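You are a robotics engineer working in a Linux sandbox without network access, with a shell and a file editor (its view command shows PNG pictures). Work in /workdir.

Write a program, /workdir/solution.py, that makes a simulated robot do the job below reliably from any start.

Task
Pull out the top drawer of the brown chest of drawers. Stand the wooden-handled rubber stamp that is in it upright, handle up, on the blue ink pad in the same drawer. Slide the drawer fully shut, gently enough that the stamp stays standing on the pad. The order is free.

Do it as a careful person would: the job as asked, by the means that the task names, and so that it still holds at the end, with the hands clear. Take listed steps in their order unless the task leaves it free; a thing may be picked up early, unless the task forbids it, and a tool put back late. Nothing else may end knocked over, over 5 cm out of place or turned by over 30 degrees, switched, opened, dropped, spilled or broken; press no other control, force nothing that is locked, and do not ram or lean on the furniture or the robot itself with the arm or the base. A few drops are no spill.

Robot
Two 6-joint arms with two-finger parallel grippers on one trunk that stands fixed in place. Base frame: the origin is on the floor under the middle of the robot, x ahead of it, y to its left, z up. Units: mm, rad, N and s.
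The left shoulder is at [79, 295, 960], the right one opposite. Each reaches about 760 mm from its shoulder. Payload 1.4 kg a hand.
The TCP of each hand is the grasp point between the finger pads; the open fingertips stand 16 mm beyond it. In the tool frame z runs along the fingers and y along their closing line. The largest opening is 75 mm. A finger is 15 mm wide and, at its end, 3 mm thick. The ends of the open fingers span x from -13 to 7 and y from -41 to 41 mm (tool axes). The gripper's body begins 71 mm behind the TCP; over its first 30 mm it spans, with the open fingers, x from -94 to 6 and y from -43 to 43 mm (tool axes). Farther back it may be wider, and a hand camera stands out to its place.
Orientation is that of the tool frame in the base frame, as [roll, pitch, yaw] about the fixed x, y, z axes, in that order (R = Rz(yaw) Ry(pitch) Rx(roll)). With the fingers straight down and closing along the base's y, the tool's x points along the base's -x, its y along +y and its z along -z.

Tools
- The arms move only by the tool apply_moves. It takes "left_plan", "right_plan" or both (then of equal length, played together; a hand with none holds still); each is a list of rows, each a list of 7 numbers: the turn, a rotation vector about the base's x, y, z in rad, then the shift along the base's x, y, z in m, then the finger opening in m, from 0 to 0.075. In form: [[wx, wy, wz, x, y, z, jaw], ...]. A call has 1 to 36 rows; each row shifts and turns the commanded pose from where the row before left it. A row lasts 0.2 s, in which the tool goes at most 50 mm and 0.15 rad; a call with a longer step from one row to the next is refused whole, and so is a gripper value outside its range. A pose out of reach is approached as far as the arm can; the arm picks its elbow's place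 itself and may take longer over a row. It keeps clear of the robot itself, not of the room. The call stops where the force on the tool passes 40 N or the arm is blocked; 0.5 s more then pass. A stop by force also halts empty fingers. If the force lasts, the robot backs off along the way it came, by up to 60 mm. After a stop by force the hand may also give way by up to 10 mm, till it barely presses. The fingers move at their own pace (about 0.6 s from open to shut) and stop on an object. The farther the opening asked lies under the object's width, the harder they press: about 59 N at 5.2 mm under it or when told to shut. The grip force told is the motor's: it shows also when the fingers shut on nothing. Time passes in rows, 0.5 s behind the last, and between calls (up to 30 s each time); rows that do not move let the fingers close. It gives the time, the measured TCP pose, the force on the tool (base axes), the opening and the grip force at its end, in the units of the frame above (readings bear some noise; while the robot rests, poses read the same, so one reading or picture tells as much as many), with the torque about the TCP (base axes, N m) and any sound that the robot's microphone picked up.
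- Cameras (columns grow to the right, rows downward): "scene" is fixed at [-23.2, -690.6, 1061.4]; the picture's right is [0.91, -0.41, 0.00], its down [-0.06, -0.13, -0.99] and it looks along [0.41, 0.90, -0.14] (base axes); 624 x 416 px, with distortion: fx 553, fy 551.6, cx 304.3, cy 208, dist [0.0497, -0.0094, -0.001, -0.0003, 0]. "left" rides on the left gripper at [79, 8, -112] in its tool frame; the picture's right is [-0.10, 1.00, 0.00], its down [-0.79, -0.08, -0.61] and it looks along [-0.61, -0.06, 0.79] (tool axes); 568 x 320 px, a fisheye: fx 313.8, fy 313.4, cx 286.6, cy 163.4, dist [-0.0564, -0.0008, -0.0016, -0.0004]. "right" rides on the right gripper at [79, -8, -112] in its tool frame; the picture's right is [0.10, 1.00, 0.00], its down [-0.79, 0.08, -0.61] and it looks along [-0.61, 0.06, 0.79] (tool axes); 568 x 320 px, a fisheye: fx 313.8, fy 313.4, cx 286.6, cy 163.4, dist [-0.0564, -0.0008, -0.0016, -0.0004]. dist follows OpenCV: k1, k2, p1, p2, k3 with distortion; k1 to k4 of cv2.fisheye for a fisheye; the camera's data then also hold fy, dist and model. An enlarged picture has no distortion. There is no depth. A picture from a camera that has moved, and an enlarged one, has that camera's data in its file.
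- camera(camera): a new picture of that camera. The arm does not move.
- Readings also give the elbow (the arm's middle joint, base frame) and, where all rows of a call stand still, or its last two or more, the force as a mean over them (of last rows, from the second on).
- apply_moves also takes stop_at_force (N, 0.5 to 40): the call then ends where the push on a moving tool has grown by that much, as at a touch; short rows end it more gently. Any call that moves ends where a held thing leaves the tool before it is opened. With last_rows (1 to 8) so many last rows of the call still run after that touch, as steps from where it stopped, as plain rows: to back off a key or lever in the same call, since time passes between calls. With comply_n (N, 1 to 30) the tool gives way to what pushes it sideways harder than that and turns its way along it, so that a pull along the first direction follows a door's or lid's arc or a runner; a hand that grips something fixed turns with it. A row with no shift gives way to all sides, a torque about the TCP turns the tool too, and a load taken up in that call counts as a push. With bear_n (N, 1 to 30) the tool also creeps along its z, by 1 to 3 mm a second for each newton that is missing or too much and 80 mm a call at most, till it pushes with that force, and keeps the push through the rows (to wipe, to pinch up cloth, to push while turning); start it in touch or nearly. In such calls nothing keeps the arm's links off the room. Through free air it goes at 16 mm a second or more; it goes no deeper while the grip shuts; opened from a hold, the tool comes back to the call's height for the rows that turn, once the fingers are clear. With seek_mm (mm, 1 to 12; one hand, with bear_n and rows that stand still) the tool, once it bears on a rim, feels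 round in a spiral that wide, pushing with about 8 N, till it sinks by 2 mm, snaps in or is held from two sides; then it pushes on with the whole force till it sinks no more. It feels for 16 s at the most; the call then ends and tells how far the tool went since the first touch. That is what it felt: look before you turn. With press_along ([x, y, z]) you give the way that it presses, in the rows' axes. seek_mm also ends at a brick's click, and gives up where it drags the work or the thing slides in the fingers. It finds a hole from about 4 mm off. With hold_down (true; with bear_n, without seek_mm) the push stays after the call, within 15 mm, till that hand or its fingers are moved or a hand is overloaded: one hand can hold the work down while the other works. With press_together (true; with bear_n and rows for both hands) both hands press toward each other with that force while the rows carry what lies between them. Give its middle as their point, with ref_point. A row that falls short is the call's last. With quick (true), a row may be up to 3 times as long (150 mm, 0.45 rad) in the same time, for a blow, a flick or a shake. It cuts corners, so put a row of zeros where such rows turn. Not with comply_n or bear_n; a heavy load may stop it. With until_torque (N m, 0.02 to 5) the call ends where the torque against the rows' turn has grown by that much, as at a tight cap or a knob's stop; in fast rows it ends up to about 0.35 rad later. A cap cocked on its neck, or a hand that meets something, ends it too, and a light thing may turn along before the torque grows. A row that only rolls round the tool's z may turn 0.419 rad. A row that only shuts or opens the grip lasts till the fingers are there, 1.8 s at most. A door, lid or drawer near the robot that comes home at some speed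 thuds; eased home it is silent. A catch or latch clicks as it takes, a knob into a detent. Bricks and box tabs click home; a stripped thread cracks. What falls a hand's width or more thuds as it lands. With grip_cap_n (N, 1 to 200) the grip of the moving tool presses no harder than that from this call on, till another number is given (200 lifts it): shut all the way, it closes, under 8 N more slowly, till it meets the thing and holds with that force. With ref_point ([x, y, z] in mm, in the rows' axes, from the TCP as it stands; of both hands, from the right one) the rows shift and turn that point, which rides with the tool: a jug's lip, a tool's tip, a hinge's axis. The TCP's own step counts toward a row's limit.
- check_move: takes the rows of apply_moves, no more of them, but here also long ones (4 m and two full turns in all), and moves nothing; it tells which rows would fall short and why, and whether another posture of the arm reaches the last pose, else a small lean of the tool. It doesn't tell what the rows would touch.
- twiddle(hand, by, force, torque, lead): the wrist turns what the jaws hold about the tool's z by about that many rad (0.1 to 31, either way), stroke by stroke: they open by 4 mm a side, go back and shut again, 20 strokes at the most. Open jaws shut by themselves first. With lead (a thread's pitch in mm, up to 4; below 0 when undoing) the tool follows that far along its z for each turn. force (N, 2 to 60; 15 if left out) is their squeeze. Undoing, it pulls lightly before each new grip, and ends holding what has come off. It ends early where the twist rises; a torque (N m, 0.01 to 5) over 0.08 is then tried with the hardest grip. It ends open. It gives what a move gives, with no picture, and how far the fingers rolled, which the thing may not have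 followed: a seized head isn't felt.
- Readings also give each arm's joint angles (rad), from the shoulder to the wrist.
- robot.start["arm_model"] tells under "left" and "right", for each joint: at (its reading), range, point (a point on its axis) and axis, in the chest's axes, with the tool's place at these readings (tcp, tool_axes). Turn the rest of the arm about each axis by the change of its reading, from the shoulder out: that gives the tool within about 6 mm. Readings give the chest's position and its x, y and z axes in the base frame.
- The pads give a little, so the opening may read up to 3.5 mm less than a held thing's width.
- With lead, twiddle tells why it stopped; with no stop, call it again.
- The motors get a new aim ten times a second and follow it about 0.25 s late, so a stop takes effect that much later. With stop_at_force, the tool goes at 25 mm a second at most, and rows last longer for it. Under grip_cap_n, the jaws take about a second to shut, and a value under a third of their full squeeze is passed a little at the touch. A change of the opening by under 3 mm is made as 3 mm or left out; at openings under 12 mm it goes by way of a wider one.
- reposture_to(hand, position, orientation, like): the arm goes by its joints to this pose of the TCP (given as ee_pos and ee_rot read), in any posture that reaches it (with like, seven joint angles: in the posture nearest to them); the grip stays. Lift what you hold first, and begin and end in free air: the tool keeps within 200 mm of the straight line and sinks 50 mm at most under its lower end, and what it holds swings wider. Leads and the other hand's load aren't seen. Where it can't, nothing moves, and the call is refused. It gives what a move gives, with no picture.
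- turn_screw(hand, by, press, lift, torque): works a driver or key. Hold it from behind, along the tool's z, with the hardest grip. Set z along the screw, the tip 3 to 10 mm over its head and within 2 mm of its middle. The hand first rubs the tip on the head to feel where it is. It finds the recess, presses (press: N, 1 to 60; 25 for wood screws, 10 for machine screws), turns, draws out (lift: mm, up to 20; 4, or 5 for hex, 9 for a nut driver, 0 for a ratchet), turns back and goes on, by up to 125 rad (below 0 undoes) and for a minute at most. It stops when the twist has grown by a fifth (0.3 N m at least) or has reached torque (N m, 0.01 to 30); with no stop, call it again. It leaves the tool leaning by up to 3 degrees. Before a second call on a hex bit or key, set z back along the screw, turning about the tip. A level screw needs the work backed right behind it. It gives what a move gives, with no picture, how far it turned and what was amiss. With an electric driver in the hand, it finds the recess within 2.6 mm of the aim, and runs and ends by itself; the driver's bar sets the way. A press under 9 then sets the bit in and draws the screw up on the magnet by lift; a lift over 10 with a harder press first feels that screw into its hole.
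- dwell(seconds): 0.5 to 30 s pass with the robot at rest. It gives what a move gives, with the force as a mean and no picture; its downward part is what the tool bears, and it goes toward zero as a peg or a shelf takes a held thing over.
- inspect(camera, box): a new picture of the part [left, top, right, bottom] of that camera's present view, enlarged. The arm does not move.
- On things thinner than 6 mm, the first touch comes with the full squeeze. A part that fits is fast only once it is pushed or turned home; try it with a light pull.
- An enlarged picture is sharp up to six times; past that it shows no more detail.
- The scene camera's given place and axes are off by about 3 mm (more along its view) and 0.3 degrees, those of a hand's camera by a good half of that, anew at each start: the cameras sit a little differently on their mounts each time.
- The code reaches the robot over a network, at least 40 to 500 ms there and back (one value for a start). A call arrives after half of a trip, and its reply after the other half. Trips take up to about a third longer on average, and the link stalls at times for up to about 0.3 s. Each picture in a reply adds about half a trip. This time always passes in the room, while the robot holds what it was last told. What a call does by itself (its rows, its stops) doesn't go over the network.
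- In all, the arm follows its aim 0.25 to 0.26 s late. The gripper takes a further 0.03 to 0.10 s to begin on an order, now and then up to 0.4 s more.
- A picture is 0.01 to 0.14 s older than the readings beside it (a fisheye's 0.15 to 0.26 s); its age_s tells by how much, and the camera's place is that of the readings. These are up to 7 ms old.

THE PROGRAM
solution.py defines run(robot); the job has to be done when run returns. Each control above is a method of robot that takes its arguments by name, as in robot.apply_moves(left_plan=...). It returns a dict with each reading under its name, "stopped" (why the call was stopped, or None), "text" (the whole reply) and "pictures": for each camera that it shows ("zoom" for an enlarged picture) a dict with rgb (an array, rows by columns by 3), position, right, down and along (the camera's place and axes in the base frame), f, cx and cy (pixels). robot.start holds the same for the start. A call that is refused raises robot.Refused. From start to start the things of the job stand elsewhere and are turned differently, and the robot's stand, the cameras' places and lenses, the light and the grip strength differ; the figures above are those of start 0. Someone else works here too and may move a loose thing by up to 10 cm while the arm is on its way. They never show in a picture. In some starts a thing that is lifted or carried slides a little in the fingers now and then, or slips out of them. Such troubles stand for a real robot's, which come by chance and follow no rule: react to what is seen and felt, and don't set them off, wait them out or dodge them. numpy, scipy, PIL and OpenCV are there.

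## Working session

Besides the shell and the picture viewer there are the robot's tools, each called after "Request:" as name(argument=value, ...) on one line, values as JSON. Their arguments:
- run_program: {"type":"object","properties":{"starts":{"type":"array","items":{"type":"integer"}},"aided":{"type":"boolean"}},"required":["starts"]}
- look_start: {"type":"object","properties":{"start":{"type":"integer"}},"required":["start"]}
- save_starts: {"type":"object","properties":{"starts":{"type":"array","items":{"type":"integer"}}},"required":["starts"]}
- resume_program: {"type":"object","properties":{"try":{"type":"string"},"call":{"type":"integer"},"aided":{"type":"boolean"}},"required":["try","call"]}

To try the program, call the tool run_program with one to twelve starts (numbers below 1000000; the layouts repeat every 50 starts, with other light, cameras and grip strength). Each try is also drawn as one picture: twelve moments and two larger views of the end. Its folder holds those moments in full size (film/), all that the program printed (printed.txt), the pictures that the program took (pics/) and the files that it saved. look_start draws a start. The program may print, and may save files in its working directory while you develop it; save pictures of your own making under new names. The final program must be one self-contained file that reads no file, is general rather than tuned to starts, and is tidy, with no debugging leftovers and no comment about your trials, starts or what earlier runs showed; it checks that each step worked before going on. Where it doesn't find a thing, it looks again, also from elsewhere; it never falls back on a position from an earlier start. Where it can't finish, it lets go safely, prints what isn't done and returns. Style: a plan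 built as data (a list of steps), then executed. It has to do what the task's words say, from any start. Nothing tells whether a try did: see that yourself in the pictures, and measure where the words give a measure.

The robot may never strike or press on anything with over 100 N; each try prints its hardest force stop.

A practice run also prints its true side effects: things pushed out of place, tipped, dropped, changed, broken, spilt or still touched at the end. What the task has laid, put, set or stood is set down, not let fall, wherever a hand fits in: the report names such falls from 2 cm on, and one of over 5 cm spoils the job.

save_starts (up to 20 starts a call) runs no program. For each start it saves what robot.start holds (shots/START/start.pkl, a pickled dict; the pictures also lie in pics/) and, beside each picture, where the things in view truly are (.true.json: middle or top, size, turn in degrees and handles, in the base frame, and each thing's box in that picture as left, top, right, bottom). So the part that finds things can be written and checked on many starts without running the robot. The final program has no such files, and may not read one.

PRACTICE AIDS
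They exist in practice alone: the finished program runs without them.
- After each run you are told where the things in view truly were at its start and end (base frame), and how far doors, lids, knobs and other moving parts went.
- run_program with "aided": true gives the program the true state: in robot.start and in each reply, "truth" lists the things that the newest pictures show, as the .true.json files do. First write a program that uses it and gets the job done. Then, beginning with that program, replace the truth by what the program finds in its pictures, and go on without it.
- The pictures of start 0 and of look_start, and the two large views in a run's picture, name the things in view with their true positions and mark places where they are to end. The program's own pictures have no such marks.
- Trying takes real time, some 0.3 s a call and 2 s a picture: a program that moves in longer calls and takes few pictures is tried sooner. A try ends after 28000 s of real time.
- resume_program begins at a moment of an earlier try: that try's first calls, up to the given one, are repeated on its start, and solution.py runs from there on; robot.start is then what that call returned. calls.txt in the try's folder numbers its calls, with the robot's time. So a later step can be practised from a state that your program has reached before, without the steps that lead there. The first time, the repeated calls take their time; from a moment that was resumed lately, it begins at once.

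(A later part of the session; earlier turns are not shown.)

```bash
cd /workdir; ls runs | tail -20; for s in 24 27; do echo == $s; cat runs/020_start$s/out.txt | cut -c1-230; done
```

```text
016_start51
016_start53
016_start60
016_start63
019_start0
019_start17
019_start2
019_start22
020_start1
020_start18
020_start24
020_start25
020_start26
020_start27
020_start28
020_start29
020_start3
020_start4
020_start5
020_start6
== 24
STEP find the chest of drawers
  1 t=4 l trace/park/locate_chest n=10 at [ 224.3  303.  1071.7] off [-1.3  3.   3.1] F [ 1.1 -1.8  1.4] w 75.0  
  2 t=8 r trace/park/locate_chest n=11 at [ 225.2 -299.6 1068.9] off [-0.4  0.4  0.3] F [0.9 2.4 2.2] w 75.0  
  3 camera locate_chest/action/run/run/<module> [('top ches', 0.0, '')]
  4 camera locate_chest/action/run/run/<module> [('top ches', 0.0, '')]
  5 camera locate_chest/action/run/run/<module> [('top ches', 0.0, '')]
STATE [539.6 -98.9  -0.5   0. ] False
STEP pull out the top drawer
hold knob right [  2. 201. 829.] [ 1.  -0.  -0.3] 142.91666666666666
  6 t=18 r trace/travel/take_drawer n=23 at [493.4  64.3 869.1] off [  3.  -38.2  24.9] F [-13.2 -13.6  10.9] w 73.6  
Could not pull out the top drawer: something holds the right hand back.
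STEP pull out the top drawer
hold knob right [  2. 201. 829.] [ 1.  -0.  -0.3] 142.91666666666666
  7 t=19 r trace/travel/take_drawer n=3 at [493.1  64.5 869.1] off [  2.7 -38.   24.9] F [-13.3 -12.9  11.3] w 73.6  
Could not pull out the top drawer: something holds the right hand back.
STEP pull out the top drawer
hold knob right [  2. 201. 829.] [ 1.  -0.  -0.3] 142.91666666666666
  8 t=21 r trace/travel/take_drawer n=3 at [493.3  64.9 869.2] off [  2.9 -37.6  25. ] F [-12.  -13.2  10.5] w 73.6  
Could not pull out the top drawer: something holds the right hand back.
STEP pull out the top drawer
hold knob right [  2. 201. 829.] [ 1.  -0.  -0.3] 142.91666666666666
  9 t=22 r trace/travel/take_drawer n=3 at [493.2  64.7 869.1] off [  2.8 -37.8  24.9] F [-12.3 -11.5  11. ] w 73.6  
Could not pull out the top drawer: something holds the right hand back.
  10 t=28 r trace/park/withdraw n=23 at [ 222.7 -299.4 1071. ] off [-2.9  0.6  2.4] F [1.1 1.2 1.8] w 75.0  
Not done: pull out the top drawer; find the stamp and the ink pad; pick up the stamp; stand the stamp on the pad; see that the stamp stands on the felt; slide the drawer shut; take the hands clear
== 27
STEP find the chest of drawers
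  1 t=4 l trace/park/locate_chest n=7 at [ 222.5  300.6 1066.7] off [-3.1  0.6 -1.9] F [ 1.8 -1.3  2.4] w 75.0  
  2 t=7 r trace/park/locate_chest n=13 at [ 225.6 -300.4 1070. ] off [-0.  -0.4  1.4] F [-0.1  1.7  1.6] w 75.0  
  3 camera locate_chest/action/run/run/<module> [('top ches', 0.0, '')]
  4 camera locate_chest/action/run/run/<module> [('top ches', 0.0, '')]
  5 camera locate_chest/action/run/run/<module> [('top ches', 0.0, '')]
STATE [590.1  -2.6  -0.9   0. ] False
STEP pull out the top drawer
hold knob left [  2. 201. 829.] [ 0.9 -0.  -0.4] 157.20833333333331
  6 t=17 l trace/travel/take_drawer n=19 at [546.  199.2 852.5] off [ 0.3  0.1 -0.6] F [-0.1  0.3  2.5] w 75.0  
  7 camera picture/knob_offset/take_drawer/move_drawer/open_drawer [('top ches', 0.0, '')]
  8 t=20 l trace/glide/take_drawer n=9 at [587.3 197.1 846.3] off [-7.8  0.5 -0.6] F [-12.8   1.5   5.7] w 75.0  
  9 t=21 l settle/take_drawer/move_drawer n=2 at [588.1 197.  841.6] off [-7.   0.4 -5.3] F [-19.2   3.    7.7] w 75.0  
  10 t=22 l settle/take_drawer/move_drawer n=2 at [588.2 197.  841.1] off [-6.9  0.4 -5.8] F [-20.4   1.9   9.6] w 74.9  
  11 t=23 l settle/take_drawer/move_drawer n=2 at [588.4 196.9 838.9] off [-6.7  0.3 -8. ] F [-20.3   0.6  10.7] w 74.9  
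  12 t=25 l grip/take_drawer/move_drawer n=2 at [588.7 198.1 835. ] off [ -6.4   1.5 -11.9] F [-19.2   1.6   9.4] w 33.1  
  13 t=29 l slide/move_drawer/open_drawer n=19 at [542.7 193.5 834.5] off [-52.4  -3.1 -12.4] F [14.6 -4.9 -0.3] w 33.1  
  14 t=32 l slide/move_drawer/open_drawer n=9 at [494.7 193.5 833.9] off [-100.4   -3.1  -13. ] F [13.5 -2.4  0.6] w 33.1  
  15 t=34 l slide/move_drawer/open_drawer n=9 at [445.2 193.9 832.1] off [-149.9   -2.7  -14.8] F [14.2 -4.7 -0.1] w 33.1  
  16 t=35 l slide/move_drawer/open_drawer n=3 at [432.7 194.  831.9] off [-162.4   -2.6  -15. ] F [13.4 -4.1 -0.3] w 33.1  
  17 t=37 l relax/move_drawer/open_drawer n=6 at [436.3 194.8 835.1] off [-158.8   -1.8  -11.8] F [2.3 0.3 0.9] w 33.1  
  18 t=39 l grip/release/move_drawer n=2 at [436.1 194.9 835.1] off [-0.2  0.1  0. ] F [ 2.7  0.2 -0.5] w 75.0  
  19 t=41 l trace/glide/release n=7 at [385.  197.2 857.7] off [-1.4  0.6 -0.9] F [ 4.5 -0.4 -3. ] w 75.0  
hold knob right [  2. 201. 829.] [ 1.  -0.  -0.3] 197.75009303522333
  20 t=45 l trace/park/travel n=17 at [ 223.8  301.2 1069.8] off [-1.8  1.2  1.2] F [-0.5 -1.5 -2. ] w 75.0  
  21 t=53 r trace/travel/take_drawer n=27 at [392.3 199.9 844.2] off [-0.7 -1.5  0. ] F [-1.9 -5.8  1.8] w 75.0  
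  22 camera picture/knob_offset/take_drawer/move_drawer/open_drawer [('top ches', 148.5, '')]
  23 t=56 r trace/glide/take_drawer n=11 at [434.  211.1 859.3] off [-12.    0.4   3.7] F [-9.2 -9.5  1.8] w 75.0  
  24 t=57 r settle/take_drawer/move_drawer n=2 at [435.  213.6 857. ] off [-11.    2.9   1.4] F [-12.7  -9.1   4.3] w 75.0  
  25 t=58 r settle/take_drawer/move_drawer n=2 at [435.9 214.6 855.1] off [-10.1   3.9  -0.5] F [-10.9   1.3   5. ] w 75.0  
  26 t=59 r settle/take_drawer/move_drawer n=2 at [436.5 214.7 851.5] off [-9.5  4.  -4.1] F [-15.4  -5.6   5.1] w 75.0  
  27 t=61 r grip/take_drawer/move_drawer n=2 at [441.9 205.3 847. ] off [-4.1 -5.4 -8.6] F [-13.7  -7.    4.8] w 33.8  
  28 t=65 r slide/move_drawer/open_drawer n=18 at [399.9 211.6 848.1] off [-46.1   0.9  -7.5] F [14.6  6.  -0.6] w 33.8  
  29 t=66 r slide/move_drawer/open_drawer n=3 at [398.2 211.9 848.5] off [-47.8   1.2  -7.1] F [16.1 13.9 -1.3] w 33.8  
  30 t=68 r relax/move_drawer/open_drawer n=5 at [401.3 208.7 847.9] off [-44.7  -2.   -7.7] F [ 1.2 -1.2  0.7] w 33.8  
  31 t=69 r grip/release/move_drawer n=2 at [400.2 209.6 848. ] off [-1.1  0.9  0.1] F [0.5 1.8 0.1] w 75.0  
  32 t=71 r trace/glide/release n=7 at [346.9 207.7 857.4] off [-0.4 -1.5 -5.6] F [ 1.4  6.2 -1.7] w 75.0  
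hold rim left [ 41.5 120.  892. ] [-0.  -0.3 -0.9] 343.0
  33 t=79 r trace/park/travel n=30 at [ 225.9 -299.5 1069.2] off [0.3 0.5 0.6] F [ 0.5  2.2 -1.7] w 75.0  
  34 t=83 l trace/travel/take_drawer n=16 at [446.5 144.1 959.6] off [-0.3 -0.1 -0.1] F [-5.9  1.8 -1.9] w 75.0  
  35 t=86 l trace/glide/take_drawer n=10 at [447.  119.  892.8] off [ 0.5 -0.5  0.8] F [-0.4  1.2  1.4] w 75.0  
  36 t=87 l grip/take_drawer/move_drawer n=2 at [449.8 120.2 893.8] off [3.3 0.7 1.8] F [-1.1  1.4  2.7] w 30.7  
  37 t=91 l slide/move_drawer/open_drawer n=15 at [418.5 116.4 894.7] off [-28.   -3.1   2.7] F [16.   0.1  1.2] w 29.9  
  38 t=94 l slide/move_drawer/open_drawer n=9 at [384.4 115.7 894.8] off [-62.1  -3.8   2.8] F [17.1 -1.   0.2] w 29.9  
  39 t=96 l slide/move_drawer/open_drawer n=8 at [348.4 114.8 894.5] off [-98.1  -4.7   2.5] F [15.4  0.9  0.5] w 29.9  
  40 t=98 l slide/move_drawer/open_drawer n=6 at [311.6 114.3 894.9] off [-134.9   -5.2    2.9] F [14.9 -1.4  1. ] w 29.9  
  41 t=99 l slide/move_drawer/open_drawer n=3 at [311.  113.7 895. ] off [-135.5   -5.8    3. ] F [15.2 -0.6  0.1] w 30.1  
  42 t=100 l slide/move_drawer/open_drawer n=3 at [309.3 113.6 894.6] off [-137.2   -5.9    2.6] F [15.1 -2.8  1.1] w 30.1  
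  43 t=102 l slide/ease_out/move_drawer n=4 at [307.5 113.3 894.3] off [-139.    -6.2    2.3] F [11.4 -0.7 -1.3] w 30.1  
  44 t=103 l slide/ease_out/move_drawer n=4 at [299.8 113.8 893.7] off [-146.7   -5.7    1.7] F [13.2 -2.6  0.3] w 30.4  
  45 t=105 l slide/ease_out/move_drawer n=4 at [285.3 113.8 893.3] off [-161.2   -5.7    1.3] F [13.8 -3.8  1. ] w 30.7  
  46 t=106 l slide/ease_out/move_drawer n=4 at [271.1 113.8 893.4] off [-175.4   -5.7    1.4] F [14.6 -3.3  0.2] w 30.7  
  47 t=108 l slide/ease_out/move_drawer n=4 at [269.5 112.  894.3] off [-177.    -7.5    2.3] F [24.1 -1.9 -0.3] w 30.4  
  48 t=109 l slide/ease_out/move_drawer n=4 at [281.9 115.7 895.3] off [-164.6   -3.8    3.3] F [-0.8  1.3  0.7] w 30.1 stopped in row 4 (left hand): the arm was blocked (hand on something outside); the commanded pose is now the m
Could not pull out the top drawer: the left arm was stopped (stopped in row 4 (left hand): the arm was blocked (hand on something outside); the commanded pose is now the measured one).
  49 t=110 l relax/let_go/run n=1 at [281.9 116.  895.4] off [0.  0.3 0.1] F [-0.2  1.1  0.6] w 30.1  
  50 t=111 l grip/release/let_go n=2 at [272.6 112.2 895.3] off [-9.3 -3.8 -0.1] F [0.7 1.1 0.2] w 74.6  
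  51 t=114 l trace/glide/release n=9 at [259.3 137.1 960.2] off [-13.8  -2.7  -1.6] F [-1.1 -1.8 -1.6] w 74.6  
STEP pull out the top drawer
STATE [590.1  -2.6  -0.9 354.8] False
STEP find the stamp and the ink pad
  52 t=118 l trace/travel/face n=14 at [ 389.7  325.1 1022.1] off [-14.5  -4.4  -0.7] F [ 0.4 -0.6  0.7] w 74.6  
  53 camera picture/look/survey/action/run [('top ches', 343.0, ''), ('size sta', [495.0, -131.0, 808.0], 0), ('ink pad', [494.0, 149.0, 777.0], 0)]
  54 t=125 l trace/park/travel n=8 at [ 210.6  296.  1067.7] off [-15.   -4.   -0.9] F [0.7 1.4 1.1] w 74.6  
  55 t=127 r trace/travel/face n=9 at [ 345.  -204.   986.4] off [ 1.4  0.6 -3.1] F [-1.7 -0.9 -0.4] w 75.0  
  56 camera picture/look/survey/action/run [('top ches', 343.0, ''), ('size sta', [495.0, -131.0, 808.0], 0), ('ink pad', [494.0, 149.0, 777.0], 0)]
  57 t=132 r trace/park/travel n=9 at [ 228.  -300.  1070.3] off [2.4 0.  1.7] F [1.2 1.3 0.6] w 75.0  
  58 t=136 l trace/travel/face n=16 at [467.2 161.9 868.7] off [-12.9  -2.5  -0.2] F [-5.7  1.7 -0.2] w 74.6  
  59 camera picture/look/look_closely/survey/action [('top ches', 343.0, ''), ('size sta', [495.0, -131.0, 808.0], 0), ('ink pad', [494.0, 149.0, 777.0], 0)]
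close ink pad {'ink pad': np.float64(0.95)}
  60 t=140 l trace/travel/face n=9 at [435.7 -82.8 880.8] off [-13.3  -3.4   0.5] F [-5.3  3.2 -0.3] w 74.6  
  61 camera picture/look/look_closely/survey/action [('top ches', 343.0, ''), ('size sta', [495.0, -131.0, 808.0], 0), ('ink pad', [494.0, 149.0, 777.0], 0)]
close stamp {'stamp': np.float64(0.92)}
STATE [590.1  -2.6  -0.9 354.8] (array([ -98.8, -152.8,  835. ]), 85) (array([-113. ,  174.2,  782.5]), 24) [-110.7 -249.2  805. ]
STEP pick up the stamp
move left pad_goals merit 9 room 22 z [ 0.3 -0.6 -0.8] [ 0.4  0.5 -0.8] [-113.   174.2  848.5] 0
  62 t=147 l trace/travel/take_stamp n=26 at [ 461.1 -125.7  877.2] off [-12.2  -6.    2. ] F [-5.5  5.2  0. ] w 65.6  
  63 t=148 l settle/take_stamp/action n=2 at [ 472.9 -117.5  875.1] off [-0.4  2.2 -0.1] F [-6.   4.9 -0.5] w 65.6  
  64 camera picture/look/see_stamp/take_stamp/action [('top ches', 343.0, ''), ('size sta', [495.0, -131.0, 808.0], 0), ('ink pad', [494.0, 149.0, 777.0], 0)]
see_stamp 0.93 1.0 [ 7.   7.1 13.9]
  65 t=151 l trace/glide/take_stamp n=3 at [ 469.5 -125.7  877.8] off [-14.9  -4.3   0.1] F [-6.1  5.2  0. ] w 65.6  
  66 t=153 l trace/glide/take_stamp n=7 at [ 481.9 -150.4  848.3] off [-13.2  -5.6   1.3] F [-6.7  6.3  0. ] w 65.6  
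Could not pick up the stamp: something holds the left hand back.
  67 t=154 l relax/let_go/run n=2 at [ 467.8 -150.4  836.3] off [-27.3  -5.6 -10.7] F [10.3 -8.8 -1.8] w 65.6  
  68 t=155 l grip/release/let_go n=2 at [ 468.2 -150.5  836.8] off [ 0.4 -0.1  0.5] F [ 6.4 -4.9 -0.7] w 65.6  
  69 t=157 l trace/glide/release n=7 at [ 443.6 -117.6  871. ] off [-14.7  -3.5  -5.8] F [ 3.4 -4.3 -1.4] w 65.6  
STEP find the stamp and the ink pad
  70 t=163 l trace/park/travel n=22 at [ 211.7  295.1 1068.5] off [-13.9  -4.9  -0.1] F [ 0.7 -1.2  2.4] w 65.6  
  71 t=165 r trace/travel/face n=7 at [ 378.  -276.   987.7] off [ 1.3  1.3 -1.8] F [-3.2 -0.5 -1.7] w 75.0  
  72 camera picture/look/survey/action/run [('top ches', 343.0, ''), ('size sta', [494.0, -132.0, 808.0], 0), ('ink pad', [494.0, 149.0, 777.0], 0)]
  73 t=170 r trace/travel/face n=5 at [ 335.1 -317.6 1018.3] off [ 1.7  1.1 -2.7] F [-0.5  2.3  1. ] w 75.0  
  74 camera picture/look/survey/action/run [('top ches', 343.0, ''), ('size sta', [494.0, -132.0, 808.0], 0), ('ink pad', [494.0, 149.0, 777.0], 0)]
  75 t=174 r trace/park/travel n=7 at [ 226.7 -299.2 1068. ] off [ 1.1  0.8 -0.6] F [ 2.  -0.4  2.8] w 75.0  
  76 t=178 l trace/travel/face n=15 at [417.1 154.5 867.7] off [-12.4  -4.4  -0.6] F [-4.   2.1 -0.4] w 74.6  
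  77 camera picture/look/look_closely/survey/action [('top ches', 343.0, ''), ('size sta', [494.0, -132.0, 808.0], 0), ('ink pad', [494.0, 149.0, 777.0], 0)]
close ink pad {'stamp': np.float64(0.58), 'ink pad': np.float64(0.91)}
  78 t=185 l trace/park/travel n=13 at [ 210.7  295.4 1067.8] off [-14.9  -4.6  -0.8] F [-0.3 -1.8  0.8] w 74.6  
  79 t=188 r trace/travel/face n=12 at [ 435.3 -170.1  942.4] off [ 2.6 -0.5 -3.4] F [-4.  -2.6 -1.9] w 75.0  
  80 camera picture/look/look_closely/survey/action [('top ches', 343.0, ''), ('size sta', [494.0, -132.0, 808.0], 0), ('ink pad', [494.0, 149.0, 777.0], 0)]
close stamp {'stamp': np.float64(0.92), 'ink pad': np.float64(0.54)}
STATE [590.1  -2.6  -0.9 354.8] (array([ -89.8, -126.2,  835. ]), 89) (array([-110.4,  171.8,  782.5]), 24) [-103.4 -218.3  805. ]
STEP pick up the stamp
move left pad_goals merit 8 room 20 z [ 0.2 -0.6 -0.8] [ 0.5  0.4 -0.8] [-110.4  171.8  848.5] 0
  81 t=194 r trace/park/travel n=13 at [ 225.7 -300.6 1066.5] off [ 0.1 -0.6 -2.1] F [0.1 0.9 2.5] w 75.0  
  82 t=199 l trace/travel/take_stamp n=23 at [472.3 -96.  876.3] off [-14.   -4.1   1.1] F [-5.9  4.5 -0.2] w 65.6  
  83 t=200 l settle/take_stamp/action n=2 at [485.5 -93.6 876.9] off [-0.8 -1.7  1.7] F [-4.5  3.6  0.3] w 65.6  
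  84 camera picture/look/see_stamp/take_stamp/action [('top ches', 343.0, ''), ('size sta', [494.0, -132.0, 808.0], 0), ('ink pad', [494.0, 149.0, 777.0], 0)]
see_stamp 0.92 1.0 [ -3.8 -26.3  11.1]
  85 t=203 l trace/glide/take_stamp n=6 at [ 472.  -131.3  875.8] off [-13.6  -4.    1. ] F [-3.1  3.7 -0.3] w 65.6  
  86 t=205 l trace/glide/take_stamp n=7 at [ 482.1 -155.5  845.4] off [-11.8  -3.9   1.2] F [-5.9  6.6 -1.4] w 65.6  
Could not pick up the stamp: something holds the left hand back.
  87 t=206 l relax/let_go/run n=2 at [ 468.7 -155.9  829.8] off [-25.2  -4.3 -14.4] F [ 7.1 -6.8 -0.3] w 65.6  
  88 t=207 l grip/release/let_go n=2 at [ 468.7 -155.8  829.6] off [ 0.   0.1 -0.2] F [ 7.7 -7.2 -1.2] w 65.6  
  89 t=209 l trace/glide/release n=7 at [ 447.6 -121.7  862.6] off [-15.1  -2.9  -7.3] F [ 4.6 -4.4  1.8] w 65.6  
STEP find the stamp and the ink pad
  90 t=216 l trace/park/travel n=22 at [ 212.3  296.4 1069.3] off [-13.3  -3.6   0.7] F [ 1.2 -1.8  3.7] w 65.6  
  91 t=218 r trace/travel/face n=7 at [ 378.9 -277.8  987. ] off [ 2.2 -0.5 -2.5] F [-2.4 -1.3 -1.1] w 75.0  
  92 camera picture/look/survey/action/run [('top ches', 343.0, ''), ('size sta', [487.0, -132.0, 808.0], 0), ('ink pad', [494.0, 149.0, 777.0], 0)]
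  93 t=222 r trace/travel/face n=5 at [ 335.  -318.2 1018.5] off [ 1.6  0.5 -2.5] F [-3.7  0.6 -1.9] w 75.0  
  94 camera picture/look/survey/action/run [('top ches', 343.0, ''), ('size sta', [487.0, -132.0, 808.0], 0), ('ink pad', [494.0, 149.0, 777.0], 0)]
  95 t=226 r trace/park/travel n=7 at [ 227.6 -299.7 1067.8] off [ 2.   0.3 -0.8] F [0.8 1.6 1.3] w 75.0  
  96 t=231 l trace/travel/face n=24 at [426.9 118.3 848.5] off [-12.4  -4.5  -0.8] F [-4.3  5.2  1.5] w 74.6  
  97 camera picture/look/look_closely/survey/action [('top ches', 343.0, ''), ('size sta', [487.0, -132.0, 808.0], 0), ('ink pad', [494.0, 149.0, 777.0], 0)]
close ink pad {'ink pad': np.float64(0.97)}
  98 t=238 l trace/park/travel n=24 at [ 210.1  295.3 1068.5] off [-15.5  -4.7  -0.1] F [ 1.1 -0.5  3.3] w 74.6  
  99 t=243 r trace/travel/face n=23 at [ 466.1 -112.   930.6] off [ 0.2 -1.1 -1.7] F [-4.5 -5.4 -0.3] w 75.0  
  100 camera picture/look/look_closely/survey/action [('top ches', 343.0, ''), ('size sta', [487.0, -132.0, 808.0], 0), ('ink pad', [494.0, 149.0, 777.0], 0)]
close stamp {'stamp': np.float64(0.92)}
STATE [590.1  -2.6  -0.9 354.8] (array([ -97.1, -123.3,  835. ]), 90) (array([-112.7,  163.6,  782.5]), 24) [-109.3 -225.4  805. ]
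STEP pick up the stamp
move right pad_goals merit 18 room 25 z [ 0.3 -0.6 -0.8] [ 0.4  0.5 -0.8] [-112.7  163.6  848.5] 0
  101 t=251 r trace/travel/take_stamp n=30 at [476.4 -90.4 873.3] off [ 4.2  1.5 -1.9] F [1.7 1.8 1.5] w 65.9  
  102 t=252 r settle/take_stamp/action n=2 at [470.9 -93.3 866.9] off [-1.3 -1.4 -8.3] F [8.  7.3 0.7] w 65.9  
  103 t=253 r settle/take_stamp/action n=2 at [472.5 -91.8 874. ] off [ 0.3  0.1 -1.2] F [ 4.7  3.9 -0.4] w 65.9  
  104 camera picture/look/see_stamp/take_stamp/action [('top ches', 343.0, ''), ('size sta', [487.0, -132.0, 808.0], 0), ('ink pad', [494.0, 149.0, 777.0], 0)]
see_stamp 0.9 1.0 [ 3.4 -3.3 10.1]
  105 t=255 r trace/glide/take_stamp n=3 at [ 481.4 -104.5  874.7] off [ 1.  -1.   0.9] F [-1.5 -1.8 -0.8] w 65.9  
  106 t=257 r trace/glide/take_stamp n=6 at [ 495.7 -123.9  846.2] off [2.2 1.8 3. ] F [-1.2  0.4  0.9] w 65.9  
  107 t=258 r settle/take_stamp/action n=2 at [ 493.5 -125.1  841.7] off [ 0.   0.6 -1.5] F [-0.9  1.3  0.5] w 65.9  
  108 camera picture/look/see_stamp/take_stamp/action [('top ches', 343.0, ''), ('size sta', [487.0, -132.0, 808.0], 0), ('ink pad', [494.0, 149.0, 777.0], 0)]
see_stamp 0.91 0.99 [-3.   0.7 -1.9]
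  109 t=261 r grip/take_stamp/action n=2 at [ 493.6 -125.8  841.5] off [ 0.1 -0.1 -1.7] F [0.1 1.4 2.1] w 28.3  
  110 t=263 r trace/glide/take_stamp n=8 at [ 494.5 -125.8  873.6] off [ 0.9 -0.  -5.9] F [-0.3 -0.2 -2.4] w 28.3  
  111 camera picture/look/see_held_stamp/take_stamp/action [('top ches', 343.0, ''), ('size sta', [491.0, -132.0, 840.0], 6), ('ink pad', [494.0, 149.0, 777.0], 0)]
held 0.94 0.93 [ 0.6  2.2 -1.8] [ 3.5  1.1 -1.8]
STATE [590.1  -2.6  -0.9 354.8] (array([ -91.4, -124. ,  876.5]), 90) (array([-112.7,  163.6,  782.5]), 24) [-109.3 -225.4  805. ]
STEP stand the stamp on the pad
move right pad_goals merit 26 room 30 z [ 0.3 -0.6 -0.8] [ 0.3  0.6 -0.8] [-112.7  163.6  848.5] 0
  112 t=270 r trace/put_stamp/action n=27 at [483.5 160.2 866.5] off [ 2.3 -0.7 -3.4] F [-6.4 -6.3 -1.1] w 28.3  
  113 t=271 r settle/put_stamp/action n=2 at [481.4 161.2 865.9] off [ 0.2  0.3 -4. ] F [-3.6 -2.9 -0.5] w 28.3  
  114 t=272 r settle/put_stamp/action n=2 at [478.9 160.4 862.4] off [-2.3 -0.5 -7.5] F [ 4.1  3.4 -1.1] w 28.3  
  115 t=274 r settle/put_stamp/action n=2 at [479.6 158.8 865.4] off [-1.6 -2.1 -4.5] F [ 3.7  4.2 -1.3] w 28.3  
  116 camera picture/look/see_held_stamp/put_stamp/action [('top ches', 343.0, ''), ('size sta', [480.0, 151.0, 830.0], 4), ('ink pad', [494.0, 149.0, 777.0], 0)]
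held 0.94 0.94 [-0.7  0.3  0.2] [-0.1 -2.6  0.4]
see_pad 0.94 0.27 [-0.4 33.6  6.3]
move right floor_goals merit 56 room 30 z [ 0.3  0.6 -0.8] [ 0.3  0.5 -0.8] [-119.8    0.   835. ] 0
  117 t=280 r trace/put_stamp/action n=16 at [470.9  -5.1 860.2] off [-0.7 -1.8 -9.5] F [ 0.3 -0.1 -0.6] w 28.3  
  118 t=281 r settle/put_stamp/action n=2 at [472.1  -4.  870.1] off [ 0.5 -0.7  0.4] F [-1.1 -0.5 -2.4] w 28.3  
  119 camera picture/look/see_held_stamp/put_stamp/action [('top ches', 343.0, ''), ('size sta', [469.0, -9.0, 840.0], 4), ('ink pad', [494.0, 149.0, 777.0], 0)]
held 0.96 0.94 [ 1.4 -0.  -1. ] [-0.1 -0.9  0.2]
  120 t=285 r trace/glide/put_stamp n=9 at [473.5  -3.4 839.2] off [ 1.  -1.5 -2.6] F [-1.1 -1.   1.8] w 28.3  
  121 t=286 r settle/put_stamp/action n=2 at [473.3  -3.1 839.7] off [ 0.8 -1.2 -2.1] F [1.2 0.6 1. ] w 28.3  
  122 t=287 r settle/put_stamp/action n=2 at [472.   -1.8 840.5] off [-0.5  0.1 -1.3] F [-1.8 -1.  -1. ] w 28.3  
  123 t=288 r trace/glide/set_down n=3 at [473.5  -1.1 838.9] off [1.5 0.7 3.4] F [0.3 0.2 4.4] w 28.3  
  124 t=290 r trace/glide/set_down n=4 at [474.2   0.3 838. ] off [2.2 2.1 7.5] F [-0.9 -0.8  5.4] w 28.3  
  125 t=291 r relax/put_stamp/action n=2 at [474.4   0.7 838.8] off [2.4 2.5 8.3] F [0.7 0.2 0.5] w 28.3  
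  126 t=292 r grip/release/put_stamp n=2 at [474.5   0.6 838.6] off [ 0.1 -0.1 -0.2] F [-1.  -0.7  1.8] w 66.2  
  127 t=294 r trace/glide/release n=7 at [460.  -28.4 876.4] off [ 2.1  0.9 -5.3] F [ 0.4  0.8 -0.4] w 66.2  
STATE [590.1  -2.6  -0.9 354.8] (array([-119.8,    0. ,  835. ]), -153) (array([-113.6,  197.1,  782.5]), 27) [-109.3 -225.4  805. ]
STEP see that the stamp stands on the felt
Could not see that the stamp stands on the felt: the stamp had to be set down on the way.
STEP find the stamp and the ink pad
  128 t=299 r trace/park/travel n=16 at [ 227.5 -298.5 1068.4] off [ 1.9  1.5 -0.2] F [1.6 0.2 2.4] w 66.2  
  129 t=302 l trace/travel/face n=9 at [375.5 258.1 944.1] off [-13.2  -5.6  -1.5] F [-0.8 -0.4  2.1] w 74.6  
  130 camera picture/look/survey/action/run [('top ches', 343.0, ''), ('size sta', [472.0, -5.0, 808.0], 0), ('ink pad', [494.0, 149.0, 777.0], 0)]
  131 t=312 l trace/park/travel n=9 at [ 210.3  295.9 1069.4] off [-15.3  -4.1   0.8] F [-0.3 -3.4 -3.5] w 74.6  
  132 t=315 r trace/travel/face n=10 at [ 426.2 -384.8  986.6] off [ 2.6 -0.5 -2.9] F [-3.5  1.6 -1.5] w 75.0  
  133 camera picture/look/survey/action/run [('top ches', 343.0, ''), ('size sta', [472.0, -5.0, 808.0], 0), ('ink pad', [494.0, 149.0, 777.0], 0)]
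  134 t=320 r trace/park/travel n=10 at [ 227.7 -300.6 1067.2] off [ 2.1 -0.6 -1.4] F [ 0.  -1.7  2.6] w 75.0  
  135 t=324 l trace/travel/face n=19 at [488.4 197.7 876. ] off [-10.8  -6.3   1.6] F [-6.8  2.7 -0.5] w 74.6  
  136 camera picture/look/look_closely/survey/action [('top ches', 343.0, ''), ('size sta', [472.0, -5.0, 808.0], 0), ('ink pad', [494.0, 149.0, 777.0], 0)]
close ink pad {'ink pad': np.float64(0.95)}
  137 t=328 l trace/travel/face n=7 at [434.1  39.1 877.5] off [-14.1  -2.3  -4.2] F [ 5.3 -1.5 -0.2] w 74.6  
  138 camera picture/look/look_closely/survey/action [('top ches', 343.0, ''), ('size sta', [472.0, -5.0, 808.0], 0), ('ink pad', [494.0, 149.0, 777.0], 0)]
close stamp {'stamp': np.float64(0.88)}
STATE [590.1  -2.6  -0.9 354.8] (array([-115.1,  -37.9,  835. ]), 22) (array([-109.9,  171.5,  782.5]), 23) [-122.7 -244.   805. ]
STEP pick up the stamp
move left pad_goals merit 30 room 30 z [ 0.3 -0.2 -0.9] [ 0.3 -0.2 -0.9] [-109.9  171.5  848.5] 0
  139 t=333 l trace/travel/take_stamp n=15 at [443.8 -32.8 878.3] off [-11.6  -4.1  -7.4] F [-2.3  2.7 -0.8] w 65.6  
Could not pick up the stamp: something holds the left hand back.
STEP find the stamp and the ink pad
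  140 t=338 l trace/travel/face n=18 at [335.5 340.3 990.7] off [-13.3  -4.   -0.4] F [3.7 0.1 1.8] w 74.6  
  141 camera picture/look/survey/action/run [('top ches', 343.0, ''), ('size sta', [472.0, -5.0, 808.0], 0), ('ink pad', [494.0, 149.0, 777.0], 0)]
  142 t=347 l trace/travel/face n=5 at [ 326.2  243.9 1019.6] off [-13.6  -4.6  -3.2] F [-3.7 -0.2 -2.4] w 74.6  
  143 camera picture/look/survey/action/run [('top ches', 343.0, ''), ('size sta', [472.0, -5.0, 808.0], 0), ('ink pad', [494.0, 149.0, 777.0], 0)]
  144 t=357 l trace/travel/face n=9 at [449.2 150.1 871.6] off [-13.4  -4.7  -0.7] F [-5.5  2.5 -1.1] w 74.6  
  145 camera picture/look/look_closely/survey/action [('top ches', 343.0, ''), ('size sta', [472.0, -5.0, 808.0], 0), ('ink pad', [494.0, 149.0, 777.0], 0)]
close ink pad {'ink pad': np.float64(0.95)}
  146 t=360 l trace/travel/face n=5 at [452.   43.5 891.2] off [-13.   -7.1  -2.8] F [ 0.  -0.5 -0.6] w 74.6  
  147 camera picture/look/look_closely/survey/action [('top ches', 343.0, ''), ('size sta', [472.0, -5.0, 808.0], 0), ('ink pad', [494.0, 149.0, 777.0], 0)]
close stamp {'stamp': np.float64(0.88)}
STATE [590.1  -2.6  -0.9 354.8] (array([-116.4,  -19.8,  835. ]), 24) (array([-108.4,  172.1,  782.5]), -157) [-151.5 -314.3  805. ]
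STEP pick up the stamp
move left pad_goals merit 39 room 30 z [ 0.3 -0.2 -0.9] [ 0.3 -0.2 -0.9] [-108.4  172.1  848.5] 0
  148 t=363 l trace/travel/take_stamp n=7 at [439.8 -15.7 881.3] off [-14.2  -4.6  -4.4] F [ 8.1 -6.1  0.4] w 65.6  
Could not pick up the stamp: something holds the left hand back.
STEP find the stamp and the ink pad
  149 t=368 l trace/park/travel n=19 at [ 210.4  294.  1068.1] off [-15.2  -6.   -0.5] F [ 0.6 -1.6  2. ] w 65.6  
  150 t=371 r trace/travel/face n=7 at [ 343.6 -208.   984.8] off [ 0.8 -1.2 -4.7] F [-1.6 -2.3  0.1] w 75.0  
  151 camera picture/look/survey/action/run [('top ches', 343.0, ''), ('size sta', [472.0, -5.0, 808.0], 0), ('ink pad', [494.0, 149.0, 777.0], 0)]
  152 t=376 r trace/park/travel n=7 at [ 228.  -300.  1066.2] off [ 2.4  0.  -2.4] F [ 1.3  1.2 -0.8] w 75.0  
  153 t=379 l trace/travel/face n=10 at [403.5 336.4 989.6] off [-14.1  -6.4  -1.5] F [ 0.2  0.5 -0.5] w 74.6  
  154 camera picture/look/survey/action/run [('top ches', 343.0, ''), ('size sta', [472.0, -5.0, 808.0], 0), ('ink pad', [494.0, 149.0, 777.0], 0)]
  155 t=389 l trace/travel/face n=9 at [432.4 177.9 873.1] off [-15.   -3.5   0.2] F [-4.3  1.8 -0.4] w 74.6  
  156 camera picture/look/look_closely/survey/action [('top ches', 343.0, ''), ('size sta', [472.0, -5.0, 808.0], 0), ('ink pad', [494.0, 149.0, 777.0], 0)]
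close ink pad {'ink pad': np.float64(0.91)}
  157 t=392 l trace/travel/face n=7 at [434.7  26.4 897.3] off [-12.6  -5.5   0.7] F [-6.9  4.6 -1.3] w 74.6  
  158 camera picture/look/look_closely/survey/action [('top ches', 343.0, ''), ('size sta', [472.0, -5.0, 808.0], 0), ('ink pad', [494.0, 149.0, 777.0], 0)]
close stamp {'stamp': np.float64(0.89)}
STATE [590.1  -2.6  -0.9 354.8] (array([-115.2,  -22.5,  835. ]), 24) (array([-113.5,  172.2,  782.5]), 23) [-109.5 -250.4  805. ]
STEP pick up the stamp
move left pad_goals merit 38 room 30 z [ 0.3 -0.2 -0.9] [ 0.3 -0.2 -0.9] [-113.5  172.2  848.5] 0
  159 t=396 l trace/travel/take_stamp n=8 at [442.6 -13.9 881.4] off [-14.4  -3.1  -4.3] F [ 3.8 -0.6  0. ] w 65.6  
Could not pick up the stamp: something holds the left hand back.
  160 t=401 l trace/park/withdraw n=19 at [ 210.7  297.7 1067.8] off [-14.9  -2.3  -0.8] F [ 2.1 -0.7  2.3] w 65.6  
Not done: find the stamp and the ink pad; pick up the stamp; stand the stamp on the pad; see that the stamp stands on the felt; slide the drawer shut; take the hands clear
```

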